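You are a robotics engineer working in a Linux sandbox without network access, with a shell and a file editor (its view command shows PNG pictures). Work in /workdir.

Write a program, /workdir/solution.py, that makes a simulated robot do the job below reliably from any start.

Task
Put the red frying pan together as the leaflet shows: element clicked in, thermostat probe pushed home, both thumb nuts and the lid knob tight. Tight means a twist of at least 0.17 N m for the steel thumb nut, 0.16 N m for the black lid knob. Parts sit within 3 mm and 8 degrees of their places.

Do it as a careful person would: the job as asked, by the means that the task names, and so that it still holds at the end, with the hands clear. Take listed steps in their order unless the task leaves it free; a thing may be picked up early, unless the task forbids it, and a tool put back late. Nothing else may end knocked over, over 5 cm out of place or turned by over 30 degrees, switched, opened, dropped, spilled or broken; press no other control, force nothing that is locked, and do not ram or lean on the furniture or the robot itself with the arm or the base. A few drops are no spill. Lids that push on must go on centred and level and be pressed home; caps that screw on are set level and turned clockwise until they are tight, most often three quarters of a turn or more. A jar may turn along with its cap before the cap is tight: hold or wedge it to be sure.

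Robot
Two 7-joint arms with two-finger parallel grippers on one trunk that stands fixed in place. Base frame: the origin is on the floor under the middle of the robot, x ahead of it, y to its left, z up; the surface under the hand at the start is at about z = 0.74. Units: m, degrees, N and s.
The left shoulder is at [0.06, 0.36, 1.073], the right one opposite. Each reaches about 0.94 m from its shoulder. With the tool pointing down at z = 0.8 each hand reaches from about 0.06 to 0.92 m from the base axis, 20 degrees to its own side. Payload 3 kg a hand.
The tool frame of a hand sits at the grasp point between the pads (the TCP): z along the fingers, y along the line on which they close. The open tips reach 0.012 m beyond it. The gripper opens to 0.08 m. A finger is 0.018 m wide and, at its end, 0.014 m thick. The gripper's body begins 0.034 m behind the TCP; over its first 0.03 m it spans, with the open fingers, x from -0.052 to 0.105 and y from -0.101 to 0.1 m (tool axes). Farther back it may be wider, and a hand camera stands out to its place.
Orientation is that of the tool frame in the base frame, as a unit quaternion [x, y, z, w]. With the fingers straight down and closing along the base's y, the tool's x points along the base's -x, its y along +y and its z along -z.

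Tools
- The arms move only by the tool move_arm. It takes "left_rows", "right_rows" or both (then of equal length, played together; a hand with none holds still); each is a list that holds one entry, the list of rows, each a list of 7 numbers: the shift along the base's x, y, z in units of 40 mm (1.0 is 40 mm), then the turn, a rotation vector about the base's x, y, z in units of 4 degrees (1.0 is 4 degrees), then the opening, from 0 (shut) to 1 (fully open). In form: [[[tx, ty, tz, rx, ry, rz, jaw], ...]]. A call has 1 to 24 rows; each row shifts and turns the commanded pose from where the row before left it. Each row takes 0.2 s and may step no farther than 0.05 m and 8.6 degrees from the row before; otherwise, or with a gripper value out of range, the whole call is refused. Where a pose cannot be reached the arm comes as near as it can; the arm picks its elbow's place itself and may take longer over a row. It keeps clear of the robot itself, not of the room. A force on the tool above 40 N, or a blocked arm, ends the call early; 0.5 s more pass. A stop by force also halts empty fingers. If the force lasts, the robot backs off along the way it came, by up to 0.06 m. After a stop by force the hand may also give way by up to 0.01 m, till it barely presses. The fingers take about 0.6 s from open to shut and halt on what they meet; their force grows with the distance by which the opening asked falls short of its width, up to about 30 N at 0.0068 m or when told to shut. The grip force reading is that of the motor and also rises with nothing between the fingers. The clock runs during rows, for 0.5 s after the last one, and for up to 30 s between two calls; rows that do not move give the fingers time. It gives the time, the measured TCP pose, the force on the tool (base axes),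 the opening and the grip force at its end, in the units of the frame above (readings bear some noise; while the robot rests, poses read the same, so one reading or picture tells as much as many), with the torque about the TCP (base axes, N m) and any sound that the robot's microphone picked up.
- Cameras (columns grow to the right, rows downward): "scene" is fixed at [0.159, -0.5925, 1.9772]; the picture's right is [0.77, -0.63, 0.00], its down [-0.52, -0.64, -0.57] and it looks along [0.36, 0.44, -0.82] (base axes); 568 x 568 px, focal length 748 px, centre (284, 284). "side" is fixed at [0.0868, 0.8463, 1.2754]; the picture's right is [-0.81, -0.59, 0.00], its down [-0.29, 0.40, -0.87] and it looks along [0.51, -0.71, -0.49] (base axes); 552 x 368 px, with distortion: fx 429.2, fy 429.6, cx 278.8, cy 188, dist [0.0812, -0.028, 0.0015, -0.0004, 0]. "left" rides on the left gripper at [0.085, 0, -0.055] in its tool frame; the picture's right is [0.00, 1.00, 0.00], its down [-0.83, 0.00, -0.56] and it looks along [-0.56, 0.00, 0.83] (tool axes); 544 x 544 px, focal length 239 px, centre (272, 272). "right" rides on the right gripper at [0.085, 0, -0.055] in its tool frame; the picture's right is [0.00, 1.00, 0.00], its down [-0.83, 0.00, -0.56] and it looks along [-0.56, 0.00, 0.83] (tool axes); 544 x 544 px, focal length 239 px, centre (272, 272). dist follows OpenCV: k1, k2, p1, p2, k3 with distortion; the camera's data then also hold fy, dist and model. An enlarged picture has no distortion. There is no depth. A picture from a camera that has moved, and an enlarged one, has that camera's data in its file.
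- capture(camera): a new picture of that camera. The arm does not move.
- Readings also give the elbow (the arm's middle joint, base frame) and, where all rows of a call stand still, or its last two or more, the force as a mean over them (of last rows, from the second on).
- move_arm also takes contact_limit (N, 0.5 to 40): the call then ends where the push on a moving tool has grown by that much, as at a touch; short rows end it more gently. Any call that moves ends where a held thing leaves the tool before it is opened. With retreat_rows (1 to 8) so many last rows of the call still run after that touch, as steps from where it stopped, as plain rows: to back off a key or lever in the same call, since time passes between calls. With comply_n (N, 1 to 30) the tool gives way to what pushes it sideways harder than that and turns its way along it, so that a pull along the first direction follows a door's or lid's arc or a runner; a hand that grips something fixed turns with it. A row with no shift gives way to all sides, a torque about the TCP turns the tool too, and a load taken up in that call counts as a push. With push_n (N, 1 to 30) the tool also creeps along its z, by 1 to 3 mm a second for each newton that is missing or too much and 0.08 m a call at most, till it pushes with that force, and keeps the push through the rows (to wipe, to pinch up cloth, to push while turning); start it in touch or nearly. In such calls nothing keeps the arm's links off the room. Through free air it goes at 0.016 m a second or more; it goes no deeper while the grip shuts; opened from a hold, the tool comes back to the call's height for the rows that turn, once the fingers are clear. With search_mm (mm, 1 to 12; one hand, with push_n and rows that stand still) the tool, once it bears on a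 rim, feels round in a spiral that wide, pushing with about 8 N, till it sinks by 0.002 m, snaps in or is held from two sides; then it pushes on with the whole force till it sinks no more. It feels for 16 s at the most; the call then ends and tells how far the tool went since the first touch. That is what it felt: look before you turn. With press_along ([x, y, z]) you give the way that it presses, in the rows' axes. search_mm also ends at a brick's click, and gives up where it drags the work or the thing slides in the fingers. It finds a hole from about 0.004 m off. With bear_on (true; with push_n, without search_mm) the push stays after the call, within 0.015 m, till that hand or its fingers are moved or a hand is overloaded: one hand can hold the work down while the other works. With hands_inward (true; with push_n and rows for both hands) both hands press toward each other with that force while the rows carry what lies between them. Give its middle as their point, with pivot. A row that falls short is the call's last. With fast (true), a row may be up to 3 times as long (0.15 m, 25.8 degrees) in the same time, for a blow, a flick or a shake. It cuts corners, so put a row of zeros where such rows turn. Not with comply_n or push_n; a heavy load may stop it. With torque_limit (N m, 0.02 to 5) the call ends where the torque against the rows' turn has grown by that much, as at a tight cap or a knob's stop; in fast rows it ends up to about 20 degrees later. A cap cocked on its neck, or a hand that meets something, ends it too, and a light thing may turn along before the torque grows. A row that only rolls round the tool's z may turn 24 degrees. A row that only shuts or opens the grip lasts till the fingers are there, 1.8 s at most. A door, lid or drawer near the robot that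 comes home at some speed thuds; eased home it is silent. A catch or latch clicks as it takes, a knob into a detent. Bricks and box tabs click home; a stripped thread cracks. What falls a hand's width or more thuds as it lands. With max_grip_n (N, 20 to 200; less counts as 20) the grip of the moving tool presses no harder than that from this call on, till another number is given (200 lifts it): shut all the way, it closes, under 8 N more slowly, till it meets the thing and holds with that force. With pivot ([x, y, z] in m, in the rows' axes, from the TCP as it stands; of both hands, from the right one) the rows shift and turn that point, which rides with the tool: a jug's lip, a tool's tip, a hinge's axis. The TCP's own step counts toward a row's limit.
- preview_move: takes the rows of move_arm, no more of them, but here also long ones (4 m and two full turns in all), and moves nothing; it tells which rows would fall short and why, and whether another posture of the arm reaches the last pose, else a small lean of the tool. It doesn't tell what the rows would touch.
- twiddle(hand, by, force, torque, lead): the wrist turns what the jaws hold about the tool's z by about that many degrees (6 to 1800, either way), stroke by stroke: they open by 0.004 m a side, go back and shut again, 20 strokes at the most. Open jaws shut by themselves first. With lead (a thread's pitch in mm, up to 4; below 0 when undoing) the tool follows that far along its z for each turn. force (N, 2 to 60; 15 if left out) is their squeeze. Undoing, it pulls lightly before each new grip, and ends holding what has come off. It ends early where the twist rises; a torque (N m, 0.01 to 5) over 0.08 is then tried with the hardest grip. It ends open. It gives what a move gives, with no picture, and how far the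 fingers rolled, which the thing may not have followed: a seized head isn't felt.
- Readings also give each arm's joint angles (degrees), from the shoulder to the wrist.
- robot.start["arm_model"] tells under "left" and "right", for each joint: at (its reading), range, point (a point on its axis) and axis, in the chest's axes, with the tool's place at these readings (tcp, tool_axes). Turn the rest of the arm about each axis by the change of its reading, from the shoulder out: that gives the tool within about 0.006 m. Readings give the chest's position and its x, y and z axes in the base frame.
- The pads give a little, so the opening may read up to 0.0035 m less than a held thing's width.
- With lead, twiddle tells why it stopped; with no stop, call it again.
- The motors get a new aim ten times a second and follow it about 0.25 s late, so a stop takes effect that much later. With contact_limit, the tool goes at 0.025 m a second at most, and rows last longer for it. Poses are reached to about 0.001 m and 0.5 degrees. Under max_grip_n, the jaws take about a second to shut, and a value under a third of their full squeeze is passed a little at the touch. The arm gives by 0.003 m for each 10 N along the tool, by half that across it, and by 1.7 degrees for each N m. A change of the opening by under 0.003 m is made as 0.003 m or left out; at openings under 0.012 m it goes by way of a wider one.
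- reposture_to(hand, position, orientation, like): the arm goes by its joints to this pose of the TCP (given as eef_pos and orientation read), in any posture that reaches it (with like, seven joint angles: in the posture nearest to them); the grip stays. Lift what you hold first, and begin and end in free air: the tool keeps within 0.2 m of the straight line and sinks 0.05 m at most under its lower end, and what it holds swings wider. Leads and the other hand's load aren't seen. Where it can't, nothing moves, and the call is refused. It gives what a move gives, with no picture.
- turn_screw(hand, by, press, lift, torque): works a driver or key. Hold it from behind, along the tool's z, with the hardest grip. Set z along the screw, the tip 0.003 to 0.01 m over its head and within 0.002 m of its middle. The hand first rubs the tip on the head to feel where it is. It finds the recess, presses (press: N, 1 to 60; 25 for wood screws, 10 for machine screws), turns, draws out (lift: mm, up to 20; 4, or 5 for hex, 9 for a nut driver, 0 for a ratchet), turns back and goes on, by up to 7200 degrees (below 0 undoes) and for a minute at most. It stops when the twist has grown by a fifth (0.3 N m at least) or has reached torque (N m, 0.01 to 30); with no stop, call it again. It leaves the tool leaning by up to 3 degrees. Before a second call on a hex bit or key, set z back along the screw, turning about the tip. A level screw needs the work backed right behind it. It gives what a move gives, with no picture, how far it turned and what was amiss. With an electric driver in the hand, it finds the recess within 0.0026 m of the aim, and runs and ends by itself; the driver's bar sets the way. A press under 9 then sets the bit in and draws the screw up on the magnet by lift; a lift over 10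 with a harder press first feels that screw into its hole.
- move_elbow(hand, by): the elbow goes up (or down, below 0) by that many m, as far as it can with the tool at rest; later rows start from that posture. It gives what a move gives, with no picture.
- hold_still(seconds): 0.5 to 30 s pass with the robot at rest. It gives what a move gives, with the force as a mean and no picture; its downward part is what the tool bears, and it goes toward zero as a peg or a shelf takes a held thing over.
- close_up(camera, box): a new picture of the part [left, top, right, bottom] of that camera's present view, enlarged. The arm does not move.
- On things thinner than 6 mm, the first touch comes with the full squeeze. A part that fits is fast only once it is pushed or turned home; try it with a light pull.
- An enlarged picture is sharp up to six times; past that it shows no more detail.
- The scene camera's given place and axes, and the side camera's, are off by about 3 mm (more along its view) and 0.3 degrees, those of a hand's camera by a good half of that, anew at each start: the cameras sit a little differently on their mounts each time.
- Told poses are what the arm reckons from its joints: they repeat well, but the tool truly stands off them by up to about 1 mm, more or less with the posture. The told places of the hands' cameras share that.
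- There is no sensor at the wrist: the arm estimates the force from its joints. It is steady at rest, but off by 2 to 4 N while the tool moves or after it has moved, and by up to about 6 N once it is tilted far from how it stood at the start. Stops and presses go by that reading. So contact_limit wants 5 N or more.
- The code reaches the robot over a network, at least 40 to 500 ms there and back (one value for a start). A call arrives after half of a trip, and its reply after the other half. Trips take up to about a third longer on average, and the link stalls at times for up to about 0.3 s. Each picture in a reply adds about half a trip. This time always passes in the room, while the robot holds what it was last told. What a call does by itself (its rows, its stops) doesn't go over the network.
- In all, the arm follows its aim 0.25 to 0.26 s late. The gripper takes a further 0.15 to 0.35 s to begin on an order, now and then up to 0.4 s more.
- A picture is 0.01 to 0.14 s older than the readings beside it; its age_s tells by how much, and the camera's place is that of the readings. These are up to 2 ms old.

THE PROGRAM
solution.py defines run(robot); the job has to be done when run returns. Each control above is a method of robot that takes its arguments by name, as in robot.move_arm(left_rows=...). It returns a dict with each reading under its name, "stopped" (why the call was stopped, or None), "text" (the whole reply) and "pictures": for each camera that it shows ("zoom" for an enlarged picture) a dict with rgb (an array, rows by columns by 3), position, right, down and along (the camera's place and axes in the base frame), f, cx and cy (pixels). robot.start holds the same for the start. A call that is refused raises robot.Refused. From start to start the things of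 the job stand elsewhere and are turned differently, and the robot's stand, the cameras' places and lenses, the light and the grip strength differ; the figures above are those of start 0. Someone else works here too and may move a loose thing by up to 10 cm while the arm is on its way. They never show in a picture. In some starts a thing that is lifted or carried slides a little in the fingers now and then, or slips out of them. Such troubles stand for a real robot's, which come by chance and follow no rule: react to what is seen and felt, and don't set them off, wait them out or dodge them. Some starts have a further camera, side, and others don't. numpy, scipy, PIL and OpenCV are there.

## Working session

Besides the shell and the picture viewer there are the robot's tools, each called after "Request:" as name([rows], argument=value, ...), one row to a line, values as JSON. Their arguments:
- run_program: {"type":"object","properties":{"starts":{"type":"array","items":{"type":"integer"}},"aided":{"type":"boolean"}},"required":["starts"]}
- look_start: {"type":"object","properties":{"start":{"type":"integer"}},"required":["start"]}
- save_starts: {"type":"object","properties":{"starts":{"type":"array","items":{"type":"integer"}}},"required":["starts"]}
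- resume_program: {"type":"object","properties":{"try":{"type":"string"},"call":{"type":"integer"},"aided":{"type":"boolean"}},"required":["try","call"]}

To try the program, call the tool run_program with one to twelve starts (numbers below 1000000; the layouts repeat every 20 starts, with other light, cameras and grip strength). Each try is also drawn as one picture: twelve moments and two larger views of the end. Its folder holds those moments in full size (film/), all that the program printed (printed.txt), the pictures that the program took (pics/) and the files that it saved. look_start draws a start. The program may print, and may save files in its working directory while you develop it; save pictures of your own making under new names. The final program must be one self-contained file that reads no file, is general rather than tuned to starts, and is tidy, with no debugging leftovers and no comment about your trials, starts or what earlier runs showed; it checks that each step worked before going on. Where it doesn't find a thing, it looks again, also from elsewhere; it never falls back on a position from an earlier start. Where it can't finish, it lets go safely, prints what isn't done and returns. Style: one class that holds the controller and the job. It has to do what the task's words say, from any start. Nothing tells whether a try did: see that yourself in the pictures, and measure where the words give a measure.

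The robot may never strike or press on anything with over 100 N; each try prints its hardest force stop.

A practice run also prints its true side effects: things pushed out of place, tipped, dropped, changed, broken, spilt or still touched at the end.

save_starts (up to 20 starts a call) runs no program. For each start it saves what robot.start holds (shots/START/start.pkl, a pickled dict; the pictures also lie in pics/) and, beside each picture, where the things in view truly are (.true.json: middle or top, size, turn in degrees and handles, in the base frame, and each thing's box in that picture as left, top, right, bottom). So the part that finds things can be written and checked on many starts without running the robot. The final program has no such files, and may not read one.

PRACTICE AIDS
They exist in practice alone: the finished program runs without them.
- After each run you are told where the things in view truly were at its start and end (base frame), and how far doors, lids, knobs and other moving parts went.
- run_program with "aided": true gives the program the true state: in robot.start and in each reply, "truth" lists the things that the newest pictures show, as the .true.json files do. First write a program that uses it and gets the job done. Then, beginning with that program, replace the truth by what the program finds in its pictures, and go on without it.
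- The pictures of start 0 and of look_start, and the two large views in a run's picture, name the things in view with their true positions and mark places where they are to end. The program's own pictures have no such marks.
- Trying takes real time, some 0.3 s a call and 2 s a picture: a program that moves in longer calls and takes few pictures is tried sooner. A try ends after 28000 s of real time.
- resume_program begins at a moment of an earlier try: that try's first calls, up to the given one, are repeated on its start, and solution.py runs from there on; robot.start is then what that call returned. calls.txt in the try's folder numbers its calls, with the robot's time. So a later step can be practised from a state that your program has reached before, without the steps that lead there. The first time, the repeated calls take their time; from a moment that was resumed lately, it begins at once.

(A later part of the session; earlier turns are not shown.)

```bash
cd /workdir; ls; wc -l src/*; cat b.sh r.sh l.sh; ls dev; ls runs | tail -30
```

```text
b.sh
dev
l.sh
pics
r.sh
runs
shots
solution.py
src
src_old
start0
  498 src/a_head.py
  156 src/b_arm.py
  290 src/c_vision.py
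  293 src/d_plan.py
  467 src/e_job.py
    4 src/f_run.py
 1708 total
#!/bin/sh
cd /workdir; python3 dev/build.py src/a_head.py src/b_arm.py src/c_vision.py src/d_plan.py src/e_job.py "$@" src/f_run.py; python3 -c "import ast;ast.parse(open('/workdir/solution.py').read())"
#!/bin/sh
# usage: r.sh RUN N [extra] : build with the controller state of that moment
cd /workdir; python3 - "$1" "$2" <<'P'
import sys,pickle,base64,zlib
S=pickle.load(open(f'runs/{sys.argv[1]}/states.pkl','rb')); n=max(k for k in S if k<=int(sys.argv[2])); print('state at',n,'of',sorted(S))
open('dev/blob.py','w').write('BLOB=%r\n'%base64.b64encode(zlib.compress(S[n])))
P
shift; shift; ./b.sh dev/blob.py dev/log.py "$@"
#!/bin/sh
# usage: l.sh run_glob from to : compact log
awk -v a=${2:-0} -v b=${3:-99999} '$1>=a && $1<=b' /workdir/runs/$1/log.txt | sed -E 's/^ +//; s/ +/ /g; s/\[ /[/g; s/ \]/]/g; s/truetilt /tt/; s/, /,/g; s/move_arm //; s/press_along/pa/; s/\x27//g' | cut -c1-${W:-230}
base.py
blob.py
build.py
cal.py
cal2.py
calout.pkl
clear2.py
d1.py
d2.py
d3.py
d4.py
dims.py
e1.py
e2.py
fit.py
full.py
geo.py
layouts.py
log.py
m1.py
mont.py
offline.py
only_survey.py
t1.py
t_cal.py
t_cal2.py
t_cmp.py
t_d.py
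t_f2.py
t_find.py
t_m.py
t_m2.py
t_plan.py
t_r.py
t_reg.py
t_survey.py
t_v.py
tu_port.py
tune.py
x1.py
x10.py
x11.py
x2.py
x3.py
x4.py
x5.py
x6.py
x7.py
x8.py
x9.py
x_common.py
029_start45
029_start46
029_start47
029_start48
029_start49
030_start47
031_start47
032_start42
032_start44
033_start42
034_start44
035_start44
036_start42
037_start50
037_start51
037_start53
037_start55
037_start56
037_start57
037_start58
037_start60
037_start61
037_start67
037_start68
037_start69
038_start61
039_start57
040_start57
041_start57
042_start53
```

```bash
cd /workdir; cat src/a_head.py src/b_arm.py
```

```text
"""Puts the red frying pan together with two arms. Lengths are in mm, angles in degrees.

Each part is found in the hand cameras by its outline, measured again once it is in the
fingers, set in place by touch and checked before the next step of the leaflet begins.
"""
from contextlib import suppress
from functools import lru_cache
from itertools import product
from types import SimpleNamespace

import cv2
import numpy as np
from scipy.linalg import block_diag
from scipy.spatial import ConvexHull
from scipy.spatial.transform import Rotation

HANDS = ("left", "right")
SIDE = {"left": 1.0, "right": -1.0}
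TABLE = 740.0
TRAY_FLOOR = 4.0
FINGERTIP = 12.0
FULL_OPENING = 80.0
UPPER_ARM, FOREARM = 327.0, 393.0
ARM_ERROR = 0.6
SHOULDER = {hand: np.array([60.0, 360.0 * SIDE[hand], 1073.0]) for hand in HANDS}


class Setback(Exception):
    """Something went amiss that a new look and another try may mend."""


# ---------------------------------------------------------------- geometry

def frame(x=0.0, y=0.0, z=0.0, yaw=0.0):
    """A level 4x4 pose."""
    pose = turned([0.0, 0.0, yaw])
    pose[:3, 3] = x, y, z
    return pose


def turned(rotation_vector):
    pose = np.eye(4)
    pose[:3, :3] = Rotation.from_rotvec(rotation_vector, degrees=True).as_matrix()
    return pose


def inverse(pose):
    return np.linalg.inv(pose)


def apply(pose, points):
    return np.asarray(points, float) @ pose[:3, :3].T + pose[:3, 3]


def shifted(pose, shift):
    """The pose moved along the base axes."""
    return frame(*shift) @ pose


def raised(pose, rise):
    return shifted(pose, (0.0, 0.0, rise))


def rotation_between(start, end):
    return Rotation.from_matrix(end[:3, :3] @ start[:3, :3].T).as_rotvec(degrees=True)


def yaw_of(pose):
    """The turn about the vertical, read from the y axis so that a tool and a part agree."""
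    return float(np.degrees(np.arctan2(-pose[0, 1], pose[1, 1])))


def tilt_of(pose):
    return float(np.degrees(np.arccos(np.clip(pose[2, 2], -1.0, 1.0))))


def corner_angle(first, second, opposite):
    """The angle between two sides of a triangle."""
    return float(np.degrees(np.arccos(np.clip((first ** 2 + second ** 2 - opposite ** 2) / (2 * first * second), -1, 1))))


def levelled(pose):
    return frame(*pose[:3, 3], yaw_of(pose))


def wrap(angle, period=360.0):
    return (angle + period / 2) % period - period / 2


def unit(vectors):
    return vectors / (np.linalg.norm(vectors, axis=-1, keepdims=True) + 1e-12)


def norm(vector):
    return float(np.linalg.norm(vector))


def cheapest(options, extra):
    """Of (cost, option) pairs, the one that costs least with extra(option) added; extra is asked sparingly."""
    best = np.inf, None
    for cost, option in sorted(options, key=lambda entry: entry[0]):
        if cost >= best[0]:
            break
        cost += extra(option)
        if cost < best[0]:
            best = cost, option
    return best


DOWN = turned([0.0, 180.0, 0.0])
CAMERA_MOUNT = frame(85.0, 0.0, -55.0) @ turned([0.0, -34.22, 0.0]) @ frame(yaw=90.0)
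CAMERA_F, CAMERA_SIZE = 239.4, 544
PARKING = {hand: frame(300.0, 520.0 * SIDE[hand], 1120.0) @ DOWN for hand in HANDS}
SURVEY_PLACES = {"left": ((485.0, 350.0), (725.0, 350.0), (690.0, 90.0)),
                 "right": ((485.0, -200.0), (725.0, -200.0), (515.0, 60.0))}
SURVEY_SHIFTS = ((0.0, 0.0), (-70.0, 70.0), (-20.0, -80.0))


# ---------------------------------------------------------------- shapes of the parts
# An edge is a table of samples: place, direction, the change of colour across it from its left
# to its right (for a closed outline: from inside to outside), and the radius if it is a rod's flank.

LIGHTER = np.ones(3) / np.sqrt(3.0)
DARKER = -LIGHTER
REDDER = np.array([1.0, -1.4, 0.4]) / np.sqrt(3.12)
ANY = np.zeros(3)


def line(start, end, change=ANY, spacing=1.5):
    start, end = np.array(start, float), np.array(end, float)
    count = max(3, int(norm(end - start) / spacing))
    places = start + ((np.arange(count) + 0.5) / count)[:, None] * (end - start)
    return np.hstack([places, np.tile(np.r_[unit(end - start), change, 0.0], (count, 1))])


def ring(radius, z, change=ANY, centre=(0.0, 0.0)):
    angles = np.linspace(0.0, 2 * np.pi, int(np.clip(4 * radius, 24, 200)), endpoint=False)
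    cos, sin, zero = np.cos(angles), np.sin(angles), np.zeros(len(angles))
    return np.c_[centre[0] + radius * cos, centre[1] + radius * sin, zero + z,
                 -sin, cos, zero, np.tile(change, (len(angles), 1)), zero]


def rectangle(x0, x1, y0, y1, z, change=ANY, corner=0.7, spacing=1.5):
    return np.vstack([line((x0 + corner, y0, z), (x1 - corner, y0, z), change, spacing),
                      line((x1, y0 + corner, z), (x1, y1 - corner, z), change, spacing),
                      line((x1 - corner, y1, z), (x0 + corner, y1, z), change, spacing),
                      line((x0, y1 - corner, z), (x0, y0 + corner, z), change, spacing)])


def rod(axis, radius):
    """Both flanks of a round rod along the given edge."""
    flank = np.c_[axis[:, :9], np.full(len(axis), radius)]
    return np.vstack([flank, flank * [1, 1, 1, -1, -1, -1, 1, 1, 1, 1]])


def moved(edges, pose):
    return np.c_[apply(pose, edges[:, :3]), edges[:, 3:6] @ pose[:3, :3].T, edges[:, 6:]]


def both_ends(edges):
    return np.vstack([edges, moved(edges, frame(yaw=180.0))])


def block(x0, x1, y0, y1, z0, z1, fillet=0.0):
    """The corners of a box, with rounded edges if asked."""
    corners = np.array([[x, y, z] for x in (x0 + fillet, x1 - fillet) for y in (y0 + fillet, y1 - fillet)
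                        for z in (z0 + fillet, z1 - fillet)])
    if not fillet:
        return corners
    ball = unit(np.mgrid[-2:3, -2:3, -2:3].reshape(3, -1).T.astype(float))
    points = (corners[:, None] + fillet * ball).reshape(-1, 3)
    return points[ConvexHull(points).vertices]


def lathe(profile, centre=(0.0, 0.0)):
    """The corners of a turned body, from (radius, height) pairs."""
    angles = np.linspace(0.0, 2 * np.pi, 48, endpoint=False)
    return np.array([[centre[0] + radius * np.cos(angle), centre[1] + radius * np.sin(angle), z]
                     for radius, z in profile for angle in angles])


def disc(inner, outer, z, centre=(0.0, 0.0)):
    points = patch(-outer, outer, -outer, outer, z)
    radii = np.hypot(points[:, 0], points[:, 1])
    return points[(radii >= inner) & (radii <= outer)] + [*centre, 0.0]


def patch(x0, x1, y0, y1, z):
    x, y = np.meshgrid(np.linspace(x0, x1, int((x1 - x0) / 1.5) + 2), np.linspace(y0, y1, int((y1 - y0) / 1.5) + 2))
    return np.c_[x.ravel(), y.ravel(), np.full(x.size, float(z))]


def mirrored(points):
    return np.vstack([points, points * [-1.0, 1.0, 1.0]])


def shape(edges, solids=(), screens=(), sketch=(), period=0.0, middle=(0.0, 0.0, 0.0), radius=20.0, grid=2.0,
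          least=0.6, outline=LIGHTER, well=None, yaws=None):
    """What a thing looks like.

    edges are fixed on it; solids are convex bodies whose silhouettes count as edges, with the
    change of colour given by outline; screens only hide edges; well is a ring at the bottom of
    a round hollow, with the radius and height of the brim that hides part of it. sketch lists
    (channel, weight, samples) for the coarse search, which tries the given yaws or a whole
    period, the turn after which the thing looks the same (0: round). least is the share of the
    edges that a picture has to bear out.
    """
    faces = [np.unique(ConvexHull(body).equations.round(4), axis=0) for body in (*solids, *screens)]
    if yaws is None:
        yaws = np.linspace(0.0, period, max(1, int(np.radians(period) * radius / (3.0 * grid))), endpoint=False)
    return SimpleNamespace(edges=np.vstack([np.zeros((0, 10)), *edges]), solids=solids, faces=faces, sketch=sketch,
                           period=period, middle=np.array(middle, float), radius=radius, grid=grid, least=least,
                           outline=outline, well=well, yaws=yaws)


def attitudes(form):
    """Turns that cover the ways in which a thing may come to lie; only small things end on their side or back."""
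    for tilt in np.arange(0.0, 181.0 if form.radius < 46.0 else 51.0, 15.0 if form.radius < 46.0 else 10.0):
        for way in np.linspace(0.0, 360.0, 1 + int(24 * np.sin(np.radians(tilt))), endpoint=False):
            for yaw in np.arange(0.0, form.period or 1.0, 18.0):
                yield frame(yaw=way) @ turned([tilt, 0.0, 0.0]) @ frame(yaw=yaw - way)


def path(corners, z, change=ANY):
    return np.vstack([line((*start, z), (*end, z), change) for start, end in zip(corners, corners[1:])])


STUD_X = 112.0
LEAFLET_SLOPE = 0.364
SOCKET_EDGES = np.vstack([rectangle(-13.1, 13.1, -13.1, 13.1, 43), rectangle(-8.4, 8.4, -5.4, 5.4, 43, LIGHTER)])
STAND_WALL = lathe([(92, 24), (92, 65)])
TONGUE = block(-24, 24, -169, -86, 19, 25.7, 2.0)
PORT_BLOCK = block(-20, 20, -116.6, -86, 25.7, 55)
PAN_RIM = [ring(82.9, 45, LIGHTER), ring(86.0, 45, -REDDER)]
PAN_FLOOR = ring(78.6, 4.2, DARKER), 82.9, 45
PAN_BODY = lathe([(81.5, 0.3), (86, 45)])
LUG_EDGES = path([(92, -13.7), (124.9, -13.7), (124.9, 13.7), (92, 13.7)], 25.7)
STUD_FLANKS = rod(line((STUD_X, 0, 30), (STUD_X, 0, 53)), 2.9)
HANDLE_LOOP = path([(19, -21), (32.7, -21), (38.4, -19.5), (42.5, -15.3), (44, -9.7),
                    (44, 9.7), (42.5, 15.3), (38.4, 19.5), (32.7, 21), (19, 21)], 7, LIGHTER)
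HANDLE_BLOCK = block(-16, 16, -20, 20, 6, 24)
LID_HUB = lathe([(13.9, 23.7), (13.9, 39.4), (13.2, 40.1)])
KNOB_HEAD = lathe([(19, 14.2), (20, 15.2), (20, 24.1), (19.5, 25.8), (18.3, 27.0), (16.6, 27.5)])
PROBE_BODY = block(-21.8, 21.8, -25.9, 25.9, 0.5, 26, 4.7)
PROBE_DIAL = lathe([(17, 27), (17, 34.6)])

SHAPES = {
    "tray": shape([rectangle(-135, 135, -175, 175, 12, ANY, 18.0, 8.0)],
                  sketch=[("pale", 0.5, rectangle(-129, 129, -169, 169, 10, spacing=3.0)),
                          ("pale", -0.5, rectangle(-143, 143, -183, 183, 10, spacing=3.0))],
                  period=180.0, radius=225.0, grid=4.0, least=0.7),
    "leaflet": shape([line((-210, 0, 0.5), (210, 0, 0.5), ANY, 6.0),
                      *[line((x, 0, 0), (x, 150 * LEAFLET_SLOPE, 150), ANY, 4.0) for x in (-210, 210)]],
                     sketch=[("pale", -0.3, patch(-200, 200, -20, -10, 0)), ("pale", 0.3, patch(-200, 200, 5, 9, 20)),
                             ("pale", 0.2, mirrored(patch(190, 204, 13, 17, 40))),
                             ("pale", -0.2, mirrored(patch(218, 232, 0, 4, 5)))],
                     period=360.0, radius=235.0, grid=5.0, least=0.3, yaws=np.arange(-135.0, -44.0, 3.0)),
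    "stand": shape([], [STAND_WALL, TONGUE, PORT_BLOCK], (),
                   [("dark", 0.25, disc(76, 90, 62)), ("dark", -0.25, disc(108, 116, 45)),
                    ("dark", 0.25, patch(-20, 20, -165, -125, 26)),
                    ("dark", -0.25, mirrored(patch(30, 40, -165, -125, 26))),
                    ("dark", -0.15, rectangle(-11, 11, -10, 10, 43))],
                   360.0, (0, -35, 45), 135.0, 3.0, well=(SOCKET_EDGES, 85.6, 65)),
    "socket": shape([SOCKET_EDGES], period=180.0, middle=(0, 0, 43), radius=22.0, least=0.7),
    "port": shape([rectangle(-20, 20, -116.6, -92, 55)], [TONGUE], [PORT_BLOCK, STAND_WALL],
                  period=360.0, middle=(0, -130, 30), radius=55.0, least=0.55),
    "dish": shape([ring(66.0, 17), ring(62.9, 17), ring(19.5, 3)], well=(ring(57.2, 3), 62.9, 17),
                  sketch=[("edge", 0.4, ring(64, 17)), ("edge", 0.3, ring(57, 3)), ("edge", 0.3, ring(19.5, 3))],
                  middle=(0, 0, 10), radius=70.0),
    "element": shape([rectangle(-12.9, 12.9, -9.85, 9.85, 22), rod(ring(43.9, 16, LIGHTER), 3.6),
                      both_ends(rod(line((15, 0, 16), (39, 0, 16), LIGHTER), 3.05))],
                     screens=[block(-13, 13, -10, 10, 11, 22)],
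                     sketch=[("dark", 0.3, disc(42, 46, 16)), ("dark", -0.15, disc(52, 56, 16)),
                             ("dark", -0.15, disc(31, 36, 16)), ("dark", 0.2, mirrored(patch(17, 40, -1, 1, 16))),
                             ("dark", -0.2, patch(-10, 10, -8, 8, 22))],
                     period=180.0, middle=(0, 0, 16), radius=50.0, least=0.7),
    "pan": shape([*PAN_RIM, both_ends(LUG_EDGES), both_ends(STUD_FLANKS)], [PAN_BODY], outline=-REDDER, well=PAN_FLOOR,
                 sketch=[("red", 0.4, disc(83, 86, 45)), ("dark", 0.15, disc(70, 80, 45)),
                         ("red", -0.15, disc(70, 80, 45)), ("edge", 0.3, both_ends(LUG_EDGES))],
                 period=180.0, middle=(0, 0, 40), radius=130.0, grid=3.0),
    "rim": shape(PAN_RIM, middle=(0, 0, 45), radius=90.0),
    "lug": shape([LUG_EDGES, STUD_FLANKS, ring(2.6, 55.6, centre=(STUD_X, 0))], screens=[PAN_BODY], period=360.0,
                 middle=(STUD_X, 0, 38), radius=26.0),
    "stud": shape([rod(line((0, 0, -10), (0, 0, -2), spacing=0.5), 2.9), ring(2.6, -0.4)], middle=(0, 0, -4)),
    "handle": shape([ring(3.8, 24, LIGHTER), rectangle(-16, 16, -20, 20, 24), rod(HANDLE_LOOP, 5.95)],
                    screens=[HANDLE_BLOCK],
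                    sketch=[("dark", 0.25, patch(-13, 13, -17, 17, 24)), ("dark", 0.25, HANDLE_LOOP),
                            ("dark", -0.25, patch(25, 34, -10, 10, 7)),
                            ("dark", -0.25, rectangle(-25, 57, -34, 34, 10, corner=8.0))],
                    period=360.0, middle=(17, 0, 15), radius=42.0),
    "nut": shape([ring(11.6, 14), ring(3.3, 14, LIGHTER)],
                 sketch=[("light", 0.3, disc(6, 9.5, 14)), ("light", -0.3, disc(0, 2, 14)), ("edge", 0.7, ring(12, 14)),
                         ("warm", -0.15, disc(5, 10, 14)), ("warm", 0.15, disc(16, 20, 14))],
                 middle=(0, 0, 10), radius=16.0, grid=1.0, least=0.7),
    "lid": shape([ring(86.2, 10.5), ring(77.0, 10.5)], [LID_HUB], (),
                 [("edge", 0.25, ring(86, 10.5)), ("edge", 0.25, ring(77, 10.5)),
                  ("dark", 0.25, disc(5, 12, 38)), ("dark", -0.25, disc(26, 40, 30))],
                 middle=(0, 0, 20), radius=90.0),
    "knob": shape([], [KNOB_HEAD, lathe([(11.9, 0), (11.9, 14)])], (),
                  [("dark", 0.5, disc(0, 18, 22)), ("dark", -0.5, disc(25, 29, 22))],
                  middle=(0, 0, 18), radius=25.0, least=0.7),
    "probe": shape([ring(17, 34.6), rod(line((0, 29, 14), (0, 47, 14), spacing=0.9), 4.0)], [PROBE_BODY, PROBE_DIAL], (),
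                   [("cold", 0.5, patch(-18, 18, -22, 22, 24)), ("cold", -0.5, rectangle(-29, 29, -33, 33, 15, corner=2.0)),
                    ("edge", 0.3, rectangle(-21.8, 21.8, -25.9, 25.9, 18, corner=4.0)),
                    ("edge", 0.2, np.vstack([line((x, 30, 14), (x, 46, 14)) for x in (-4.0, 4.0)]))],
                   360.0, (0, 8, 20), 45.0, least=0.55, outline=ANY),
}

# How far a shape may be off, along and about x, y and z.
LEVEL = (30.0, 30.0, 1.5, 0.1, 0.1, 30.0)
SETTLING = (30.0, 30.0, 4.0, 3.0, 3.0, 30.0)
TILTED = (30.0, 30.0, 15.0, 25.0, 25.0, 30.0)
GRIPPED = (3.5, 0.5, 5.0, 1.0, 8.0, 1.5)
PINCHED = (3.5, 1.0, 5.0, 6.0, 8.0, 1.5)
< truncated lines 315-355 >
...espace(kind=kind, pose=pose, missed=False)


def distance(kind, points):
    """From each point, given in the thing's own frame, to its bulk; below zero inside."""
    x, y, half_x, half_y, top, corner, wall = BULK[kind].T
    dx, dy = np.abs(points[..., 0:1] - x) - half_x + corner, np.abs(points[..., 1:2] - y) - half_y + corner
    aside = np.hypot(np.maximum(dx, 0.0), np.maximum(dy, 0.0)) + np.minimum(np.maximum(dx, dy), 0.0) - corner
    aside, above = np.maximum(aside, -aside - wall), points[..., 2:3] - top
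    outside = np.hypot(np.maximum(aside, 0.0), np.maximum(above, 0.0))
    return (outside + np.minimum(np.maximum(aside, above), 0.0)).min(axis=-1)


def clearance(points, things, allowance=0.0):
    """The least distance from the points, less their allowance, to the things; 60 at the most."""
    low, high, least = points.min(axis=0) - 60.0, points.max(axis=0) + 60.0, 60.0
    for thing in things:
        place, span = thing.pose[:3, 3], SPAN[thing.kind]
        if (place[:2] + span > low[:2]).all() and (place[:2] - span < high[:2]).all() \
                and place[2] + HEIGHT[thing.kind] > low[2]:
            least = min(least, (distance(thing.kind, apply(inverse(thing.pose), points)) - allowance).min())
    return least


def hides(thing, eye, points):
    """Which of the points the thing hides from the eye."""
    eye, points = apply(inverse(thing.pose), eye), apply(inverse(thing.pose), points)
    hidden = np.zeros(points.shape[:-1], bool)
    for z in np.linspace(0.0, HEIGHT[thing.kind], 8):
        share = (eye[2] - z) / np.maximum(eye[2] - points[..., 2:], 1e-6)
        hidden |= (share[..., 0] < 0.98) & (distance(thing.kind, eye + share * (points - eye)) < 1.5)
    return hidden


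def covers(thing, eye, point):
    """Whether the thing stands at the point or in front of it; a tray doesn't count."""
    below = apply(inverse(thing.pose), point) * [1.0, 1.0, 0.0]
    return thing.kind != "tray" and (distance(thing.kind, below) < 5.0 or hides(thing, eye, point))


def slab(x0, x1, y0, y1, z, spacing):
    xs, ys = (np.linspace(low, high, int((high - low) / spacing) + 2) for low, high in ((x0, x1), (y0, y1)))
    return np.array([[x, y, z] for x in xs for y in ys])


@lru_cache(maxsize=None)
def footprint(kind, margin=0.0):
    """Points that cover the underside of a thing and a margin around it."""
    span = SPAN[kind] + margin
    points = slab(-span, span, -span, span, 0.0, max(3.0, span / 18.0))
    return points[distance(kind, points) <= margin + 1.0]


@lru_cache(maxsize=None)
def hand_points(opening):
    """The hand's underside and corners in the tool frame, with the distance that each point should keep."""
    fingers = np.vstack([slab(-9, 9, opening / 2, opening / 2 + 14 + max(0.0, -0.5 * z), z, 5.0)
                         for z in (FINGERTIP, 0.0, -12.0, -24.0)])
    body = np.vstack([slab(-31, 31, -101, 101, -34, 10.0), slab(-52, -38, -50, 50, -40, 10.0),
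                      slab(38, 110, -16, 16, -46, 9.0), slab(-52, 31, -101, 101, -95, 40.0),
                      slab(75, 110, -16, 16, -88, 40.0), slab(-55, 55, -105, 105, -150, 40.0)])
    return (np.vstack([fingers, fingers * [1.0, -1.0, 1.0], body]),
            np.r_[np.full(2 * len(fingers), 0.5), np.full(len(body), 4.0)])


# ---------------------------------------------------------------- how the parts are held and where they go

def new_grip(pose, width, opening, cost=0.0):
    """pose is the tool's in the part's frame, width what the jaws read on the part, opening what they open to."""
    return SimpleNamespace(pose=pose, width=width, opening=opening, cost=cost)


def top_grips(width, opening, tips, yaws=(0.0,), y=0.0, cost=0.0):
    """Grips from above, upright or leaning, with the fingertips at the height tips."""
    grips = []
    for yaw, lean in product(yaws, (0.0, -14.0, 14.0, -26.0, 26.0)):
        z = tips + FINGERTIP * np.cos(np.radians(lean)) + 9.0 * abs(np.sin(np.radians(lean)))
        pose = frame(0.0, y, z, yaw) @ turned([0.0, lean, 0.0]) @ DOWN
        grips.append(new_grip(pose, width, opening, cost + abs(lean) / 10.0))
    return grips


def part(count, grips, lead_in, stations=(np.eye(4),), pegged=False, play=6.0):
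    """count says how many there are.

    stations are the poses, from its seat, at which the hand holds it; it is let down to the first
    of them and may touch from lead_in above that on. A pegged part has to find a pin or a hole.
    A part that lies level at the height of its seat is in it if it is seen within play of it.
    """
    return SimpleNamespace(count=count, grips=grips, lead_in=lead_in, stations=stations, pegged=pegged, play=play)


PARTS = {
    "pan": part(1, [new_grip(frame(yaw=-40 * way) @ frame(0, -83.2, 32) @ turned([6, 0, 0]) @ frame(yaw=90 - 90 * way) @ DOWN,
                         3.2, 14) for way in (1, -1)], 8, play=2.6),
    "lid": part(1, top_grips(27.5, 42, 26.0), 6),
    "dish": part(1, [new_grip(frame(0, 65.6, 20.5) @ turned([-19, 0, 0]) @ frame(yaw=yaw) @ DOWN, 3.2, 14) for yaw in (0, 180)],
                 30, [frame(z=14.0) @ turned([12, 0, 0])]),
    "element": part(1, top_grips(19.5, 36, 11.5), 10, pegged=True),
    "handle": part(2, top_grips(39.7, 54, 11.0, (0, 180)) + top_grips(31.7, 44, 14.5, (90, -90), cost=1.5), 30,
                   pegged=True),
    "knob": part(1, top_grips(38.0, 54, 13.0), 8, [frame(z=3.2)], pegged=True),
    "probe": part(1, top_grips(43.7, 58, 9.5, (90, -90), -5.0), 2, [frame(y=-29.0), frame()], play=2.6),
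    "nut": part(2, top_grips(23.7, 36, 3.0) + top_grips(23.7, 36, 9.3, cost=1.2), 6, [frame(z=6.0)], pegged=True),
}
SCREWS = ("nut", "knob")
PUSH_FITS = ("element", "probe")
PITCH = 1.0
TIGHT = 0.17
STROKE = 120.0
SWEEP = [frame(yaw=-angle) for angle in np.linspace(0.0, STROKE, 5)]
LEEWAY = 2.6
LONGEST_DRAG = 45.0


def step(name, kind, base, seat, *marks):
    """A step of the leaflet: the part goes to seat, given in the frame of the earlier part named base.

    The hand takes aim by the marks: (shape, name of the part that bears it, its pose on that part).
    """
    return SimpleNamespace(name=name, kind=kind, base=base, seat=seat, marks=marks)


ENDS = {"first": frame(), "second": frame(yaw=180.0)}
STEPS = [
    step("dish", "dish", "stand", frame(z=30.0), ("socket", "stand", frame())),
    step("element", "element", "stand", frame(z=33.8), ("socket", "stand", frame())),
    step("pan", "pan", "stand", frame(z=58.0), ("element", "element", frame())),
    *[step(f"{end} handle", "handle", "pan", turn @ frame(STUD_X, 0.0, 20.5), ("lug", "pan", turn))
      for end, turn in ENDS.items()],
    *[step(f"{end} nut", "nut", "pan", turn @ frame(STUD_X, 0.0, 44.2), ("handle", f"{end} handle", frame()),
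           ("stud", "pan", turn @ frame(STUD_X, 0.0, 56.0))) for end, turn in ENDS.items()],
    step("lid", "lid", "pan", frame(z=39.4), ("rim", "pan", frame())),
    step("knob", "knob", "lid", frame(z=39.6), ("lid", "lid", frame())),
    step("probe", "probe", "stand", frame(0.0, -143.7, 26.6), ("port", "stand", frame())),
]


def assembled(stand_pose):
    """The stand and the parts in their seats, by the name of their step."""
    whole = {"stand": new_thing("stand", stand_pose)}
    for each in STEPS:
        whole[each.name] = new_thing(each.kind, whole[each.base].pose @ each.seat)
    return whole


class PanAssembler:
    """The controller and the job."""

    def __init__(self, robot):
        self.robot = robot
        self.reading = robot.start
        self.sounds = []
        self.jaw = {hand: self.opening(hand) for hand in HANDS}
        self.mount = {hand: CAMERA_MOUNT for hand in HANDS}
        self.chance = np.random.default_rng(0)
        self.hand = None  # the hand at work; the other one is parked
        self.things = []  # all that has been seen
        self.fitted = {}  # the stand and the parts that sit on it, by the name of their step
        self.load = None  # the thing in the fingers
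        self.grip = None  # the grip by which it was taken
        self.held = None  # its pose in the tool frame
        self.balked = []  # hands and poses of the tool that they failed to reach
        self.planned_for = None  # the stand's pose when room was last made around it
        self.dragged = np.zeros(3)  # how far the hands have drawn the stand
        self.unsettled = False  # the hand still stands where a setback left it

    # ------------------------------------------------------------ moving the arms

    def tool(self, hand):
        pose = np.eye(4)
        pose[:3, :3] = Rotation.from_quat(self.reading[f"{hand}_orientation"]).as_matrix()
        pose[:3, 3] = 1000.0 * np.asarray(self.reading[f"{hand}_eef_pos"])
        return pose

    def opening(self, hand):
        return 1000.0 * self.reading[f"{hand}_grip_width"]

    def command(self, name, **arguments):
        try:
            self.reading = getattr(self.robot, name)(**arguments)
        except self.robot.Refused as refusal:
            raise Setback(f"{name} was refused: {refusal}") from refusal
        if self.reading.get("heard"):
            self.sounds.append(self.reading["heard"])
        return self.reading

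    @staticmethod
    def bearing(hand, pose):
        x, y, _ = pose[:3, 3] - SHOULDER[hand]
        return float(np.degrees(np.arctan2(y, x)))

    def wrist_turn(self, hand, pose):
        """How far the last joint stands from the middle of its range."""
        return wrap(yaw_of(pose) - self.bearing(hand, pose) + 45.0 * SIDE[hand])

    @staticmethod
    def wrist_place(hand, pose):
        """Where the wrist is, seen from the shoulder."""
        axis = pose[:3, 2]
        head = pose[:3, 3] - 207.0 * axis - SHOULDER[hand]
        return head - 88.0 * unit(head - (head @ axis) * axis)

    def posture(self, hand, pose):
        """The joint angles, roughly, for a pose of the tool with the elbow up and the arm untwisted."""
        wrist = self.wrist_place(hand, pose)
        upper = np.degrees(np.arctan2(norm(wrist[:2]), wrist[2])) - corner_angle(UPPER_ARM, norm(wrist), FOREARM) - 14.6
        elbow = 206.7 - corner_angle(UPPER_ARM, FOREARM, norm(wrist))
        bend = 180.0 - upper - elbow - np.degrees(np.arcsin(pose[:2, 2] @ unit(wrist[:2])))
        return [-SIDE[hand] * self.bearing(hand, pose), float(upper), 0.0, elbow, 0.0, float(bend),
                SIDE[hand] * self.wrist_turn(hand, pose) - 45.0]

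    def strain(self, hand, pose):
        """Grows as a pose of the tool nears the arm's limits, or leans with the wrist straight; infinite beyond them."""
        wrist, turn = self.wrist_place(hand, pose), abs(self.wrist_turn(hand, pose))
        spare = min(708.0 - norm(wrist), np.hypot(norm(wrist[:2]), max(0.0, wrist[2])) - 195.0)
        if spare < 0.0 or turn > 156.0:
            return np.inf
        straight = max(0.0, 1.0 - self.posture(hand, pose)[5] / 18.0) * (0.3 + tilt_of(pose @ DOWN) / 6.0)
        return max(0.0, 1.0 - spare / 40.0) + 0.7 * (turn / 130.0) ** 4 + max(0.0, turn / 10.0 - 13.5) ** 2 + straight

    def untwist(self, hand):
        """Lifts the hand by its joints into the plain posture."""
        goal = raised(self.tool(hand), max(40.0, 1020.0 - self.tool(hand)[2, 3]))
        self.command("reposture_to", hand=hand, position=(goal[:3, 3] / 1000.0).tolist(),
                     orientation=Rotation.from_matrix(goal[:3, :3]).as_quat().tolist(), like=self.posture(hand, goal))

    def twisted(self, hand):
        joints = self.reading[f"{hand}_joint angles"]
        return abs(joints[2]) > 85.0 or abs(joints[4]) > 110.0

    def between(self, hand, start, end, stride, turn=8.0):
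        """Poses along the straight line, with the wrist turning the way that its range allows."""
        spin = (self.wrist_turn(hand, end) + self.bearing(hand, end)
                - self.wrist_turn(hand, start) - self.bearing(hand, start))
        lean = rotation_between(frame(yaw=spin) @ start, end)
        shift = end[:3, 3] - start[:3, 3]
        count = max(1, int(np.ceil(max(norm(shift) / stride, (abs(spin) + norm(lean)) / turn))))
        poses = []
        for share in np.arange(1, count + 1) / count:
            pose = frame(yaw=(share - 1.0) * spin) @ turned(share * lean) @ frame(yaw=spin) @ start
            pose[:3, 3] = start[:3, 3] + share * shift
            poses.append(pose)
        return poses

    def row(self, hand, start, end):
        return [*((end - start)[:3, 3] / 40.0).tolist(), *(rotation_between(start, end) / 4.0).tolist(),
                float(np.clip(self.jaw[hand] / FULL_OPENING, 0.0, 1.0))]

    def still(self, hand, count):
        return [self.row(hand, DOWN, DOWN)] * count

    def play(self, hand, rows, **options):
        """Runs the rows, in as many calls as they need. True if nothing stopped them."""
        for first in range(0, len(rows), 24):
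            if self.command("move_arm", **{f"{hand}_rows": [rows[first:first + 24]]}, **options)["stopped"]:
                return False
        return True

    def move(self, hand, *waypoints, stride=35.0, rest=1, **options):
        poses = [self.tool(hand)]
        for waypoint in waypoints:
            poses += self.between(hand, poses[-1], waypoint, stride)
        rows = [self.row(hand, start, end) for start, end in zip(poses, poses[1:])]
        return self.play(hand, rows + self.still(hand, rest), **options)

    def go(self, hand, *waypoints, stride=35.0, tolerance=3.0):
        """Moves through free air and makes sure of the last pose."""
        goal = waypoints[-1]
        for _ in range(3):
            if not self.move(hand, *waypoints, stride=stride, rest=2):
                raise Setback(f"the {hand} hand was stopped on its way")
            off, turn = norm((self.tool(hand) - goal)[:3, 3]), norm(rotation_between(self.tool(hand), goal))
            if (off < tolerance and turn < 0.5 + tolerance) or off > 15.0:
                break
            waypoints = [goal]
        if off > 3.0 or turn > 3.5:
            self.balked.append((hand, goal))
            raise Setback(f"the {hand} hand fell short")

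    def press(self, hand, newtons, along=(0.0, 0.0, -1.0), rows=8, **options):
        return self.play(hand, self.still(hand, rows), push_n=newtons, press_along=list(along), **options)

    def set_jaw(self, hand, opening):
        self.jaw[hand] = opening
        self.play(hand, self.still(hand, 3))

    def close_on(self, hand, width):
        """Shuts the jaws in stages, so that they meet the thing gently. True if they hold that width."""
        rows = []
        for opening in (*np.arange(self.jaw[hand] - 8.0, width + 2.0, -8.0), width + 2.0, width - 1.5):
            if opening > 12.0:
                self.jaw[hand] = opening
                rows += self.still(hand, 1)
        self.jaw[hand] = 0.0
        return self.play(hand, rows + self.still(hand, 3)) and self.holds(hand, width)

    def holds(self, hand, width):
        return max(0.5 * width, width - 3.0) < self.opening(hand) < width + 3.0
```

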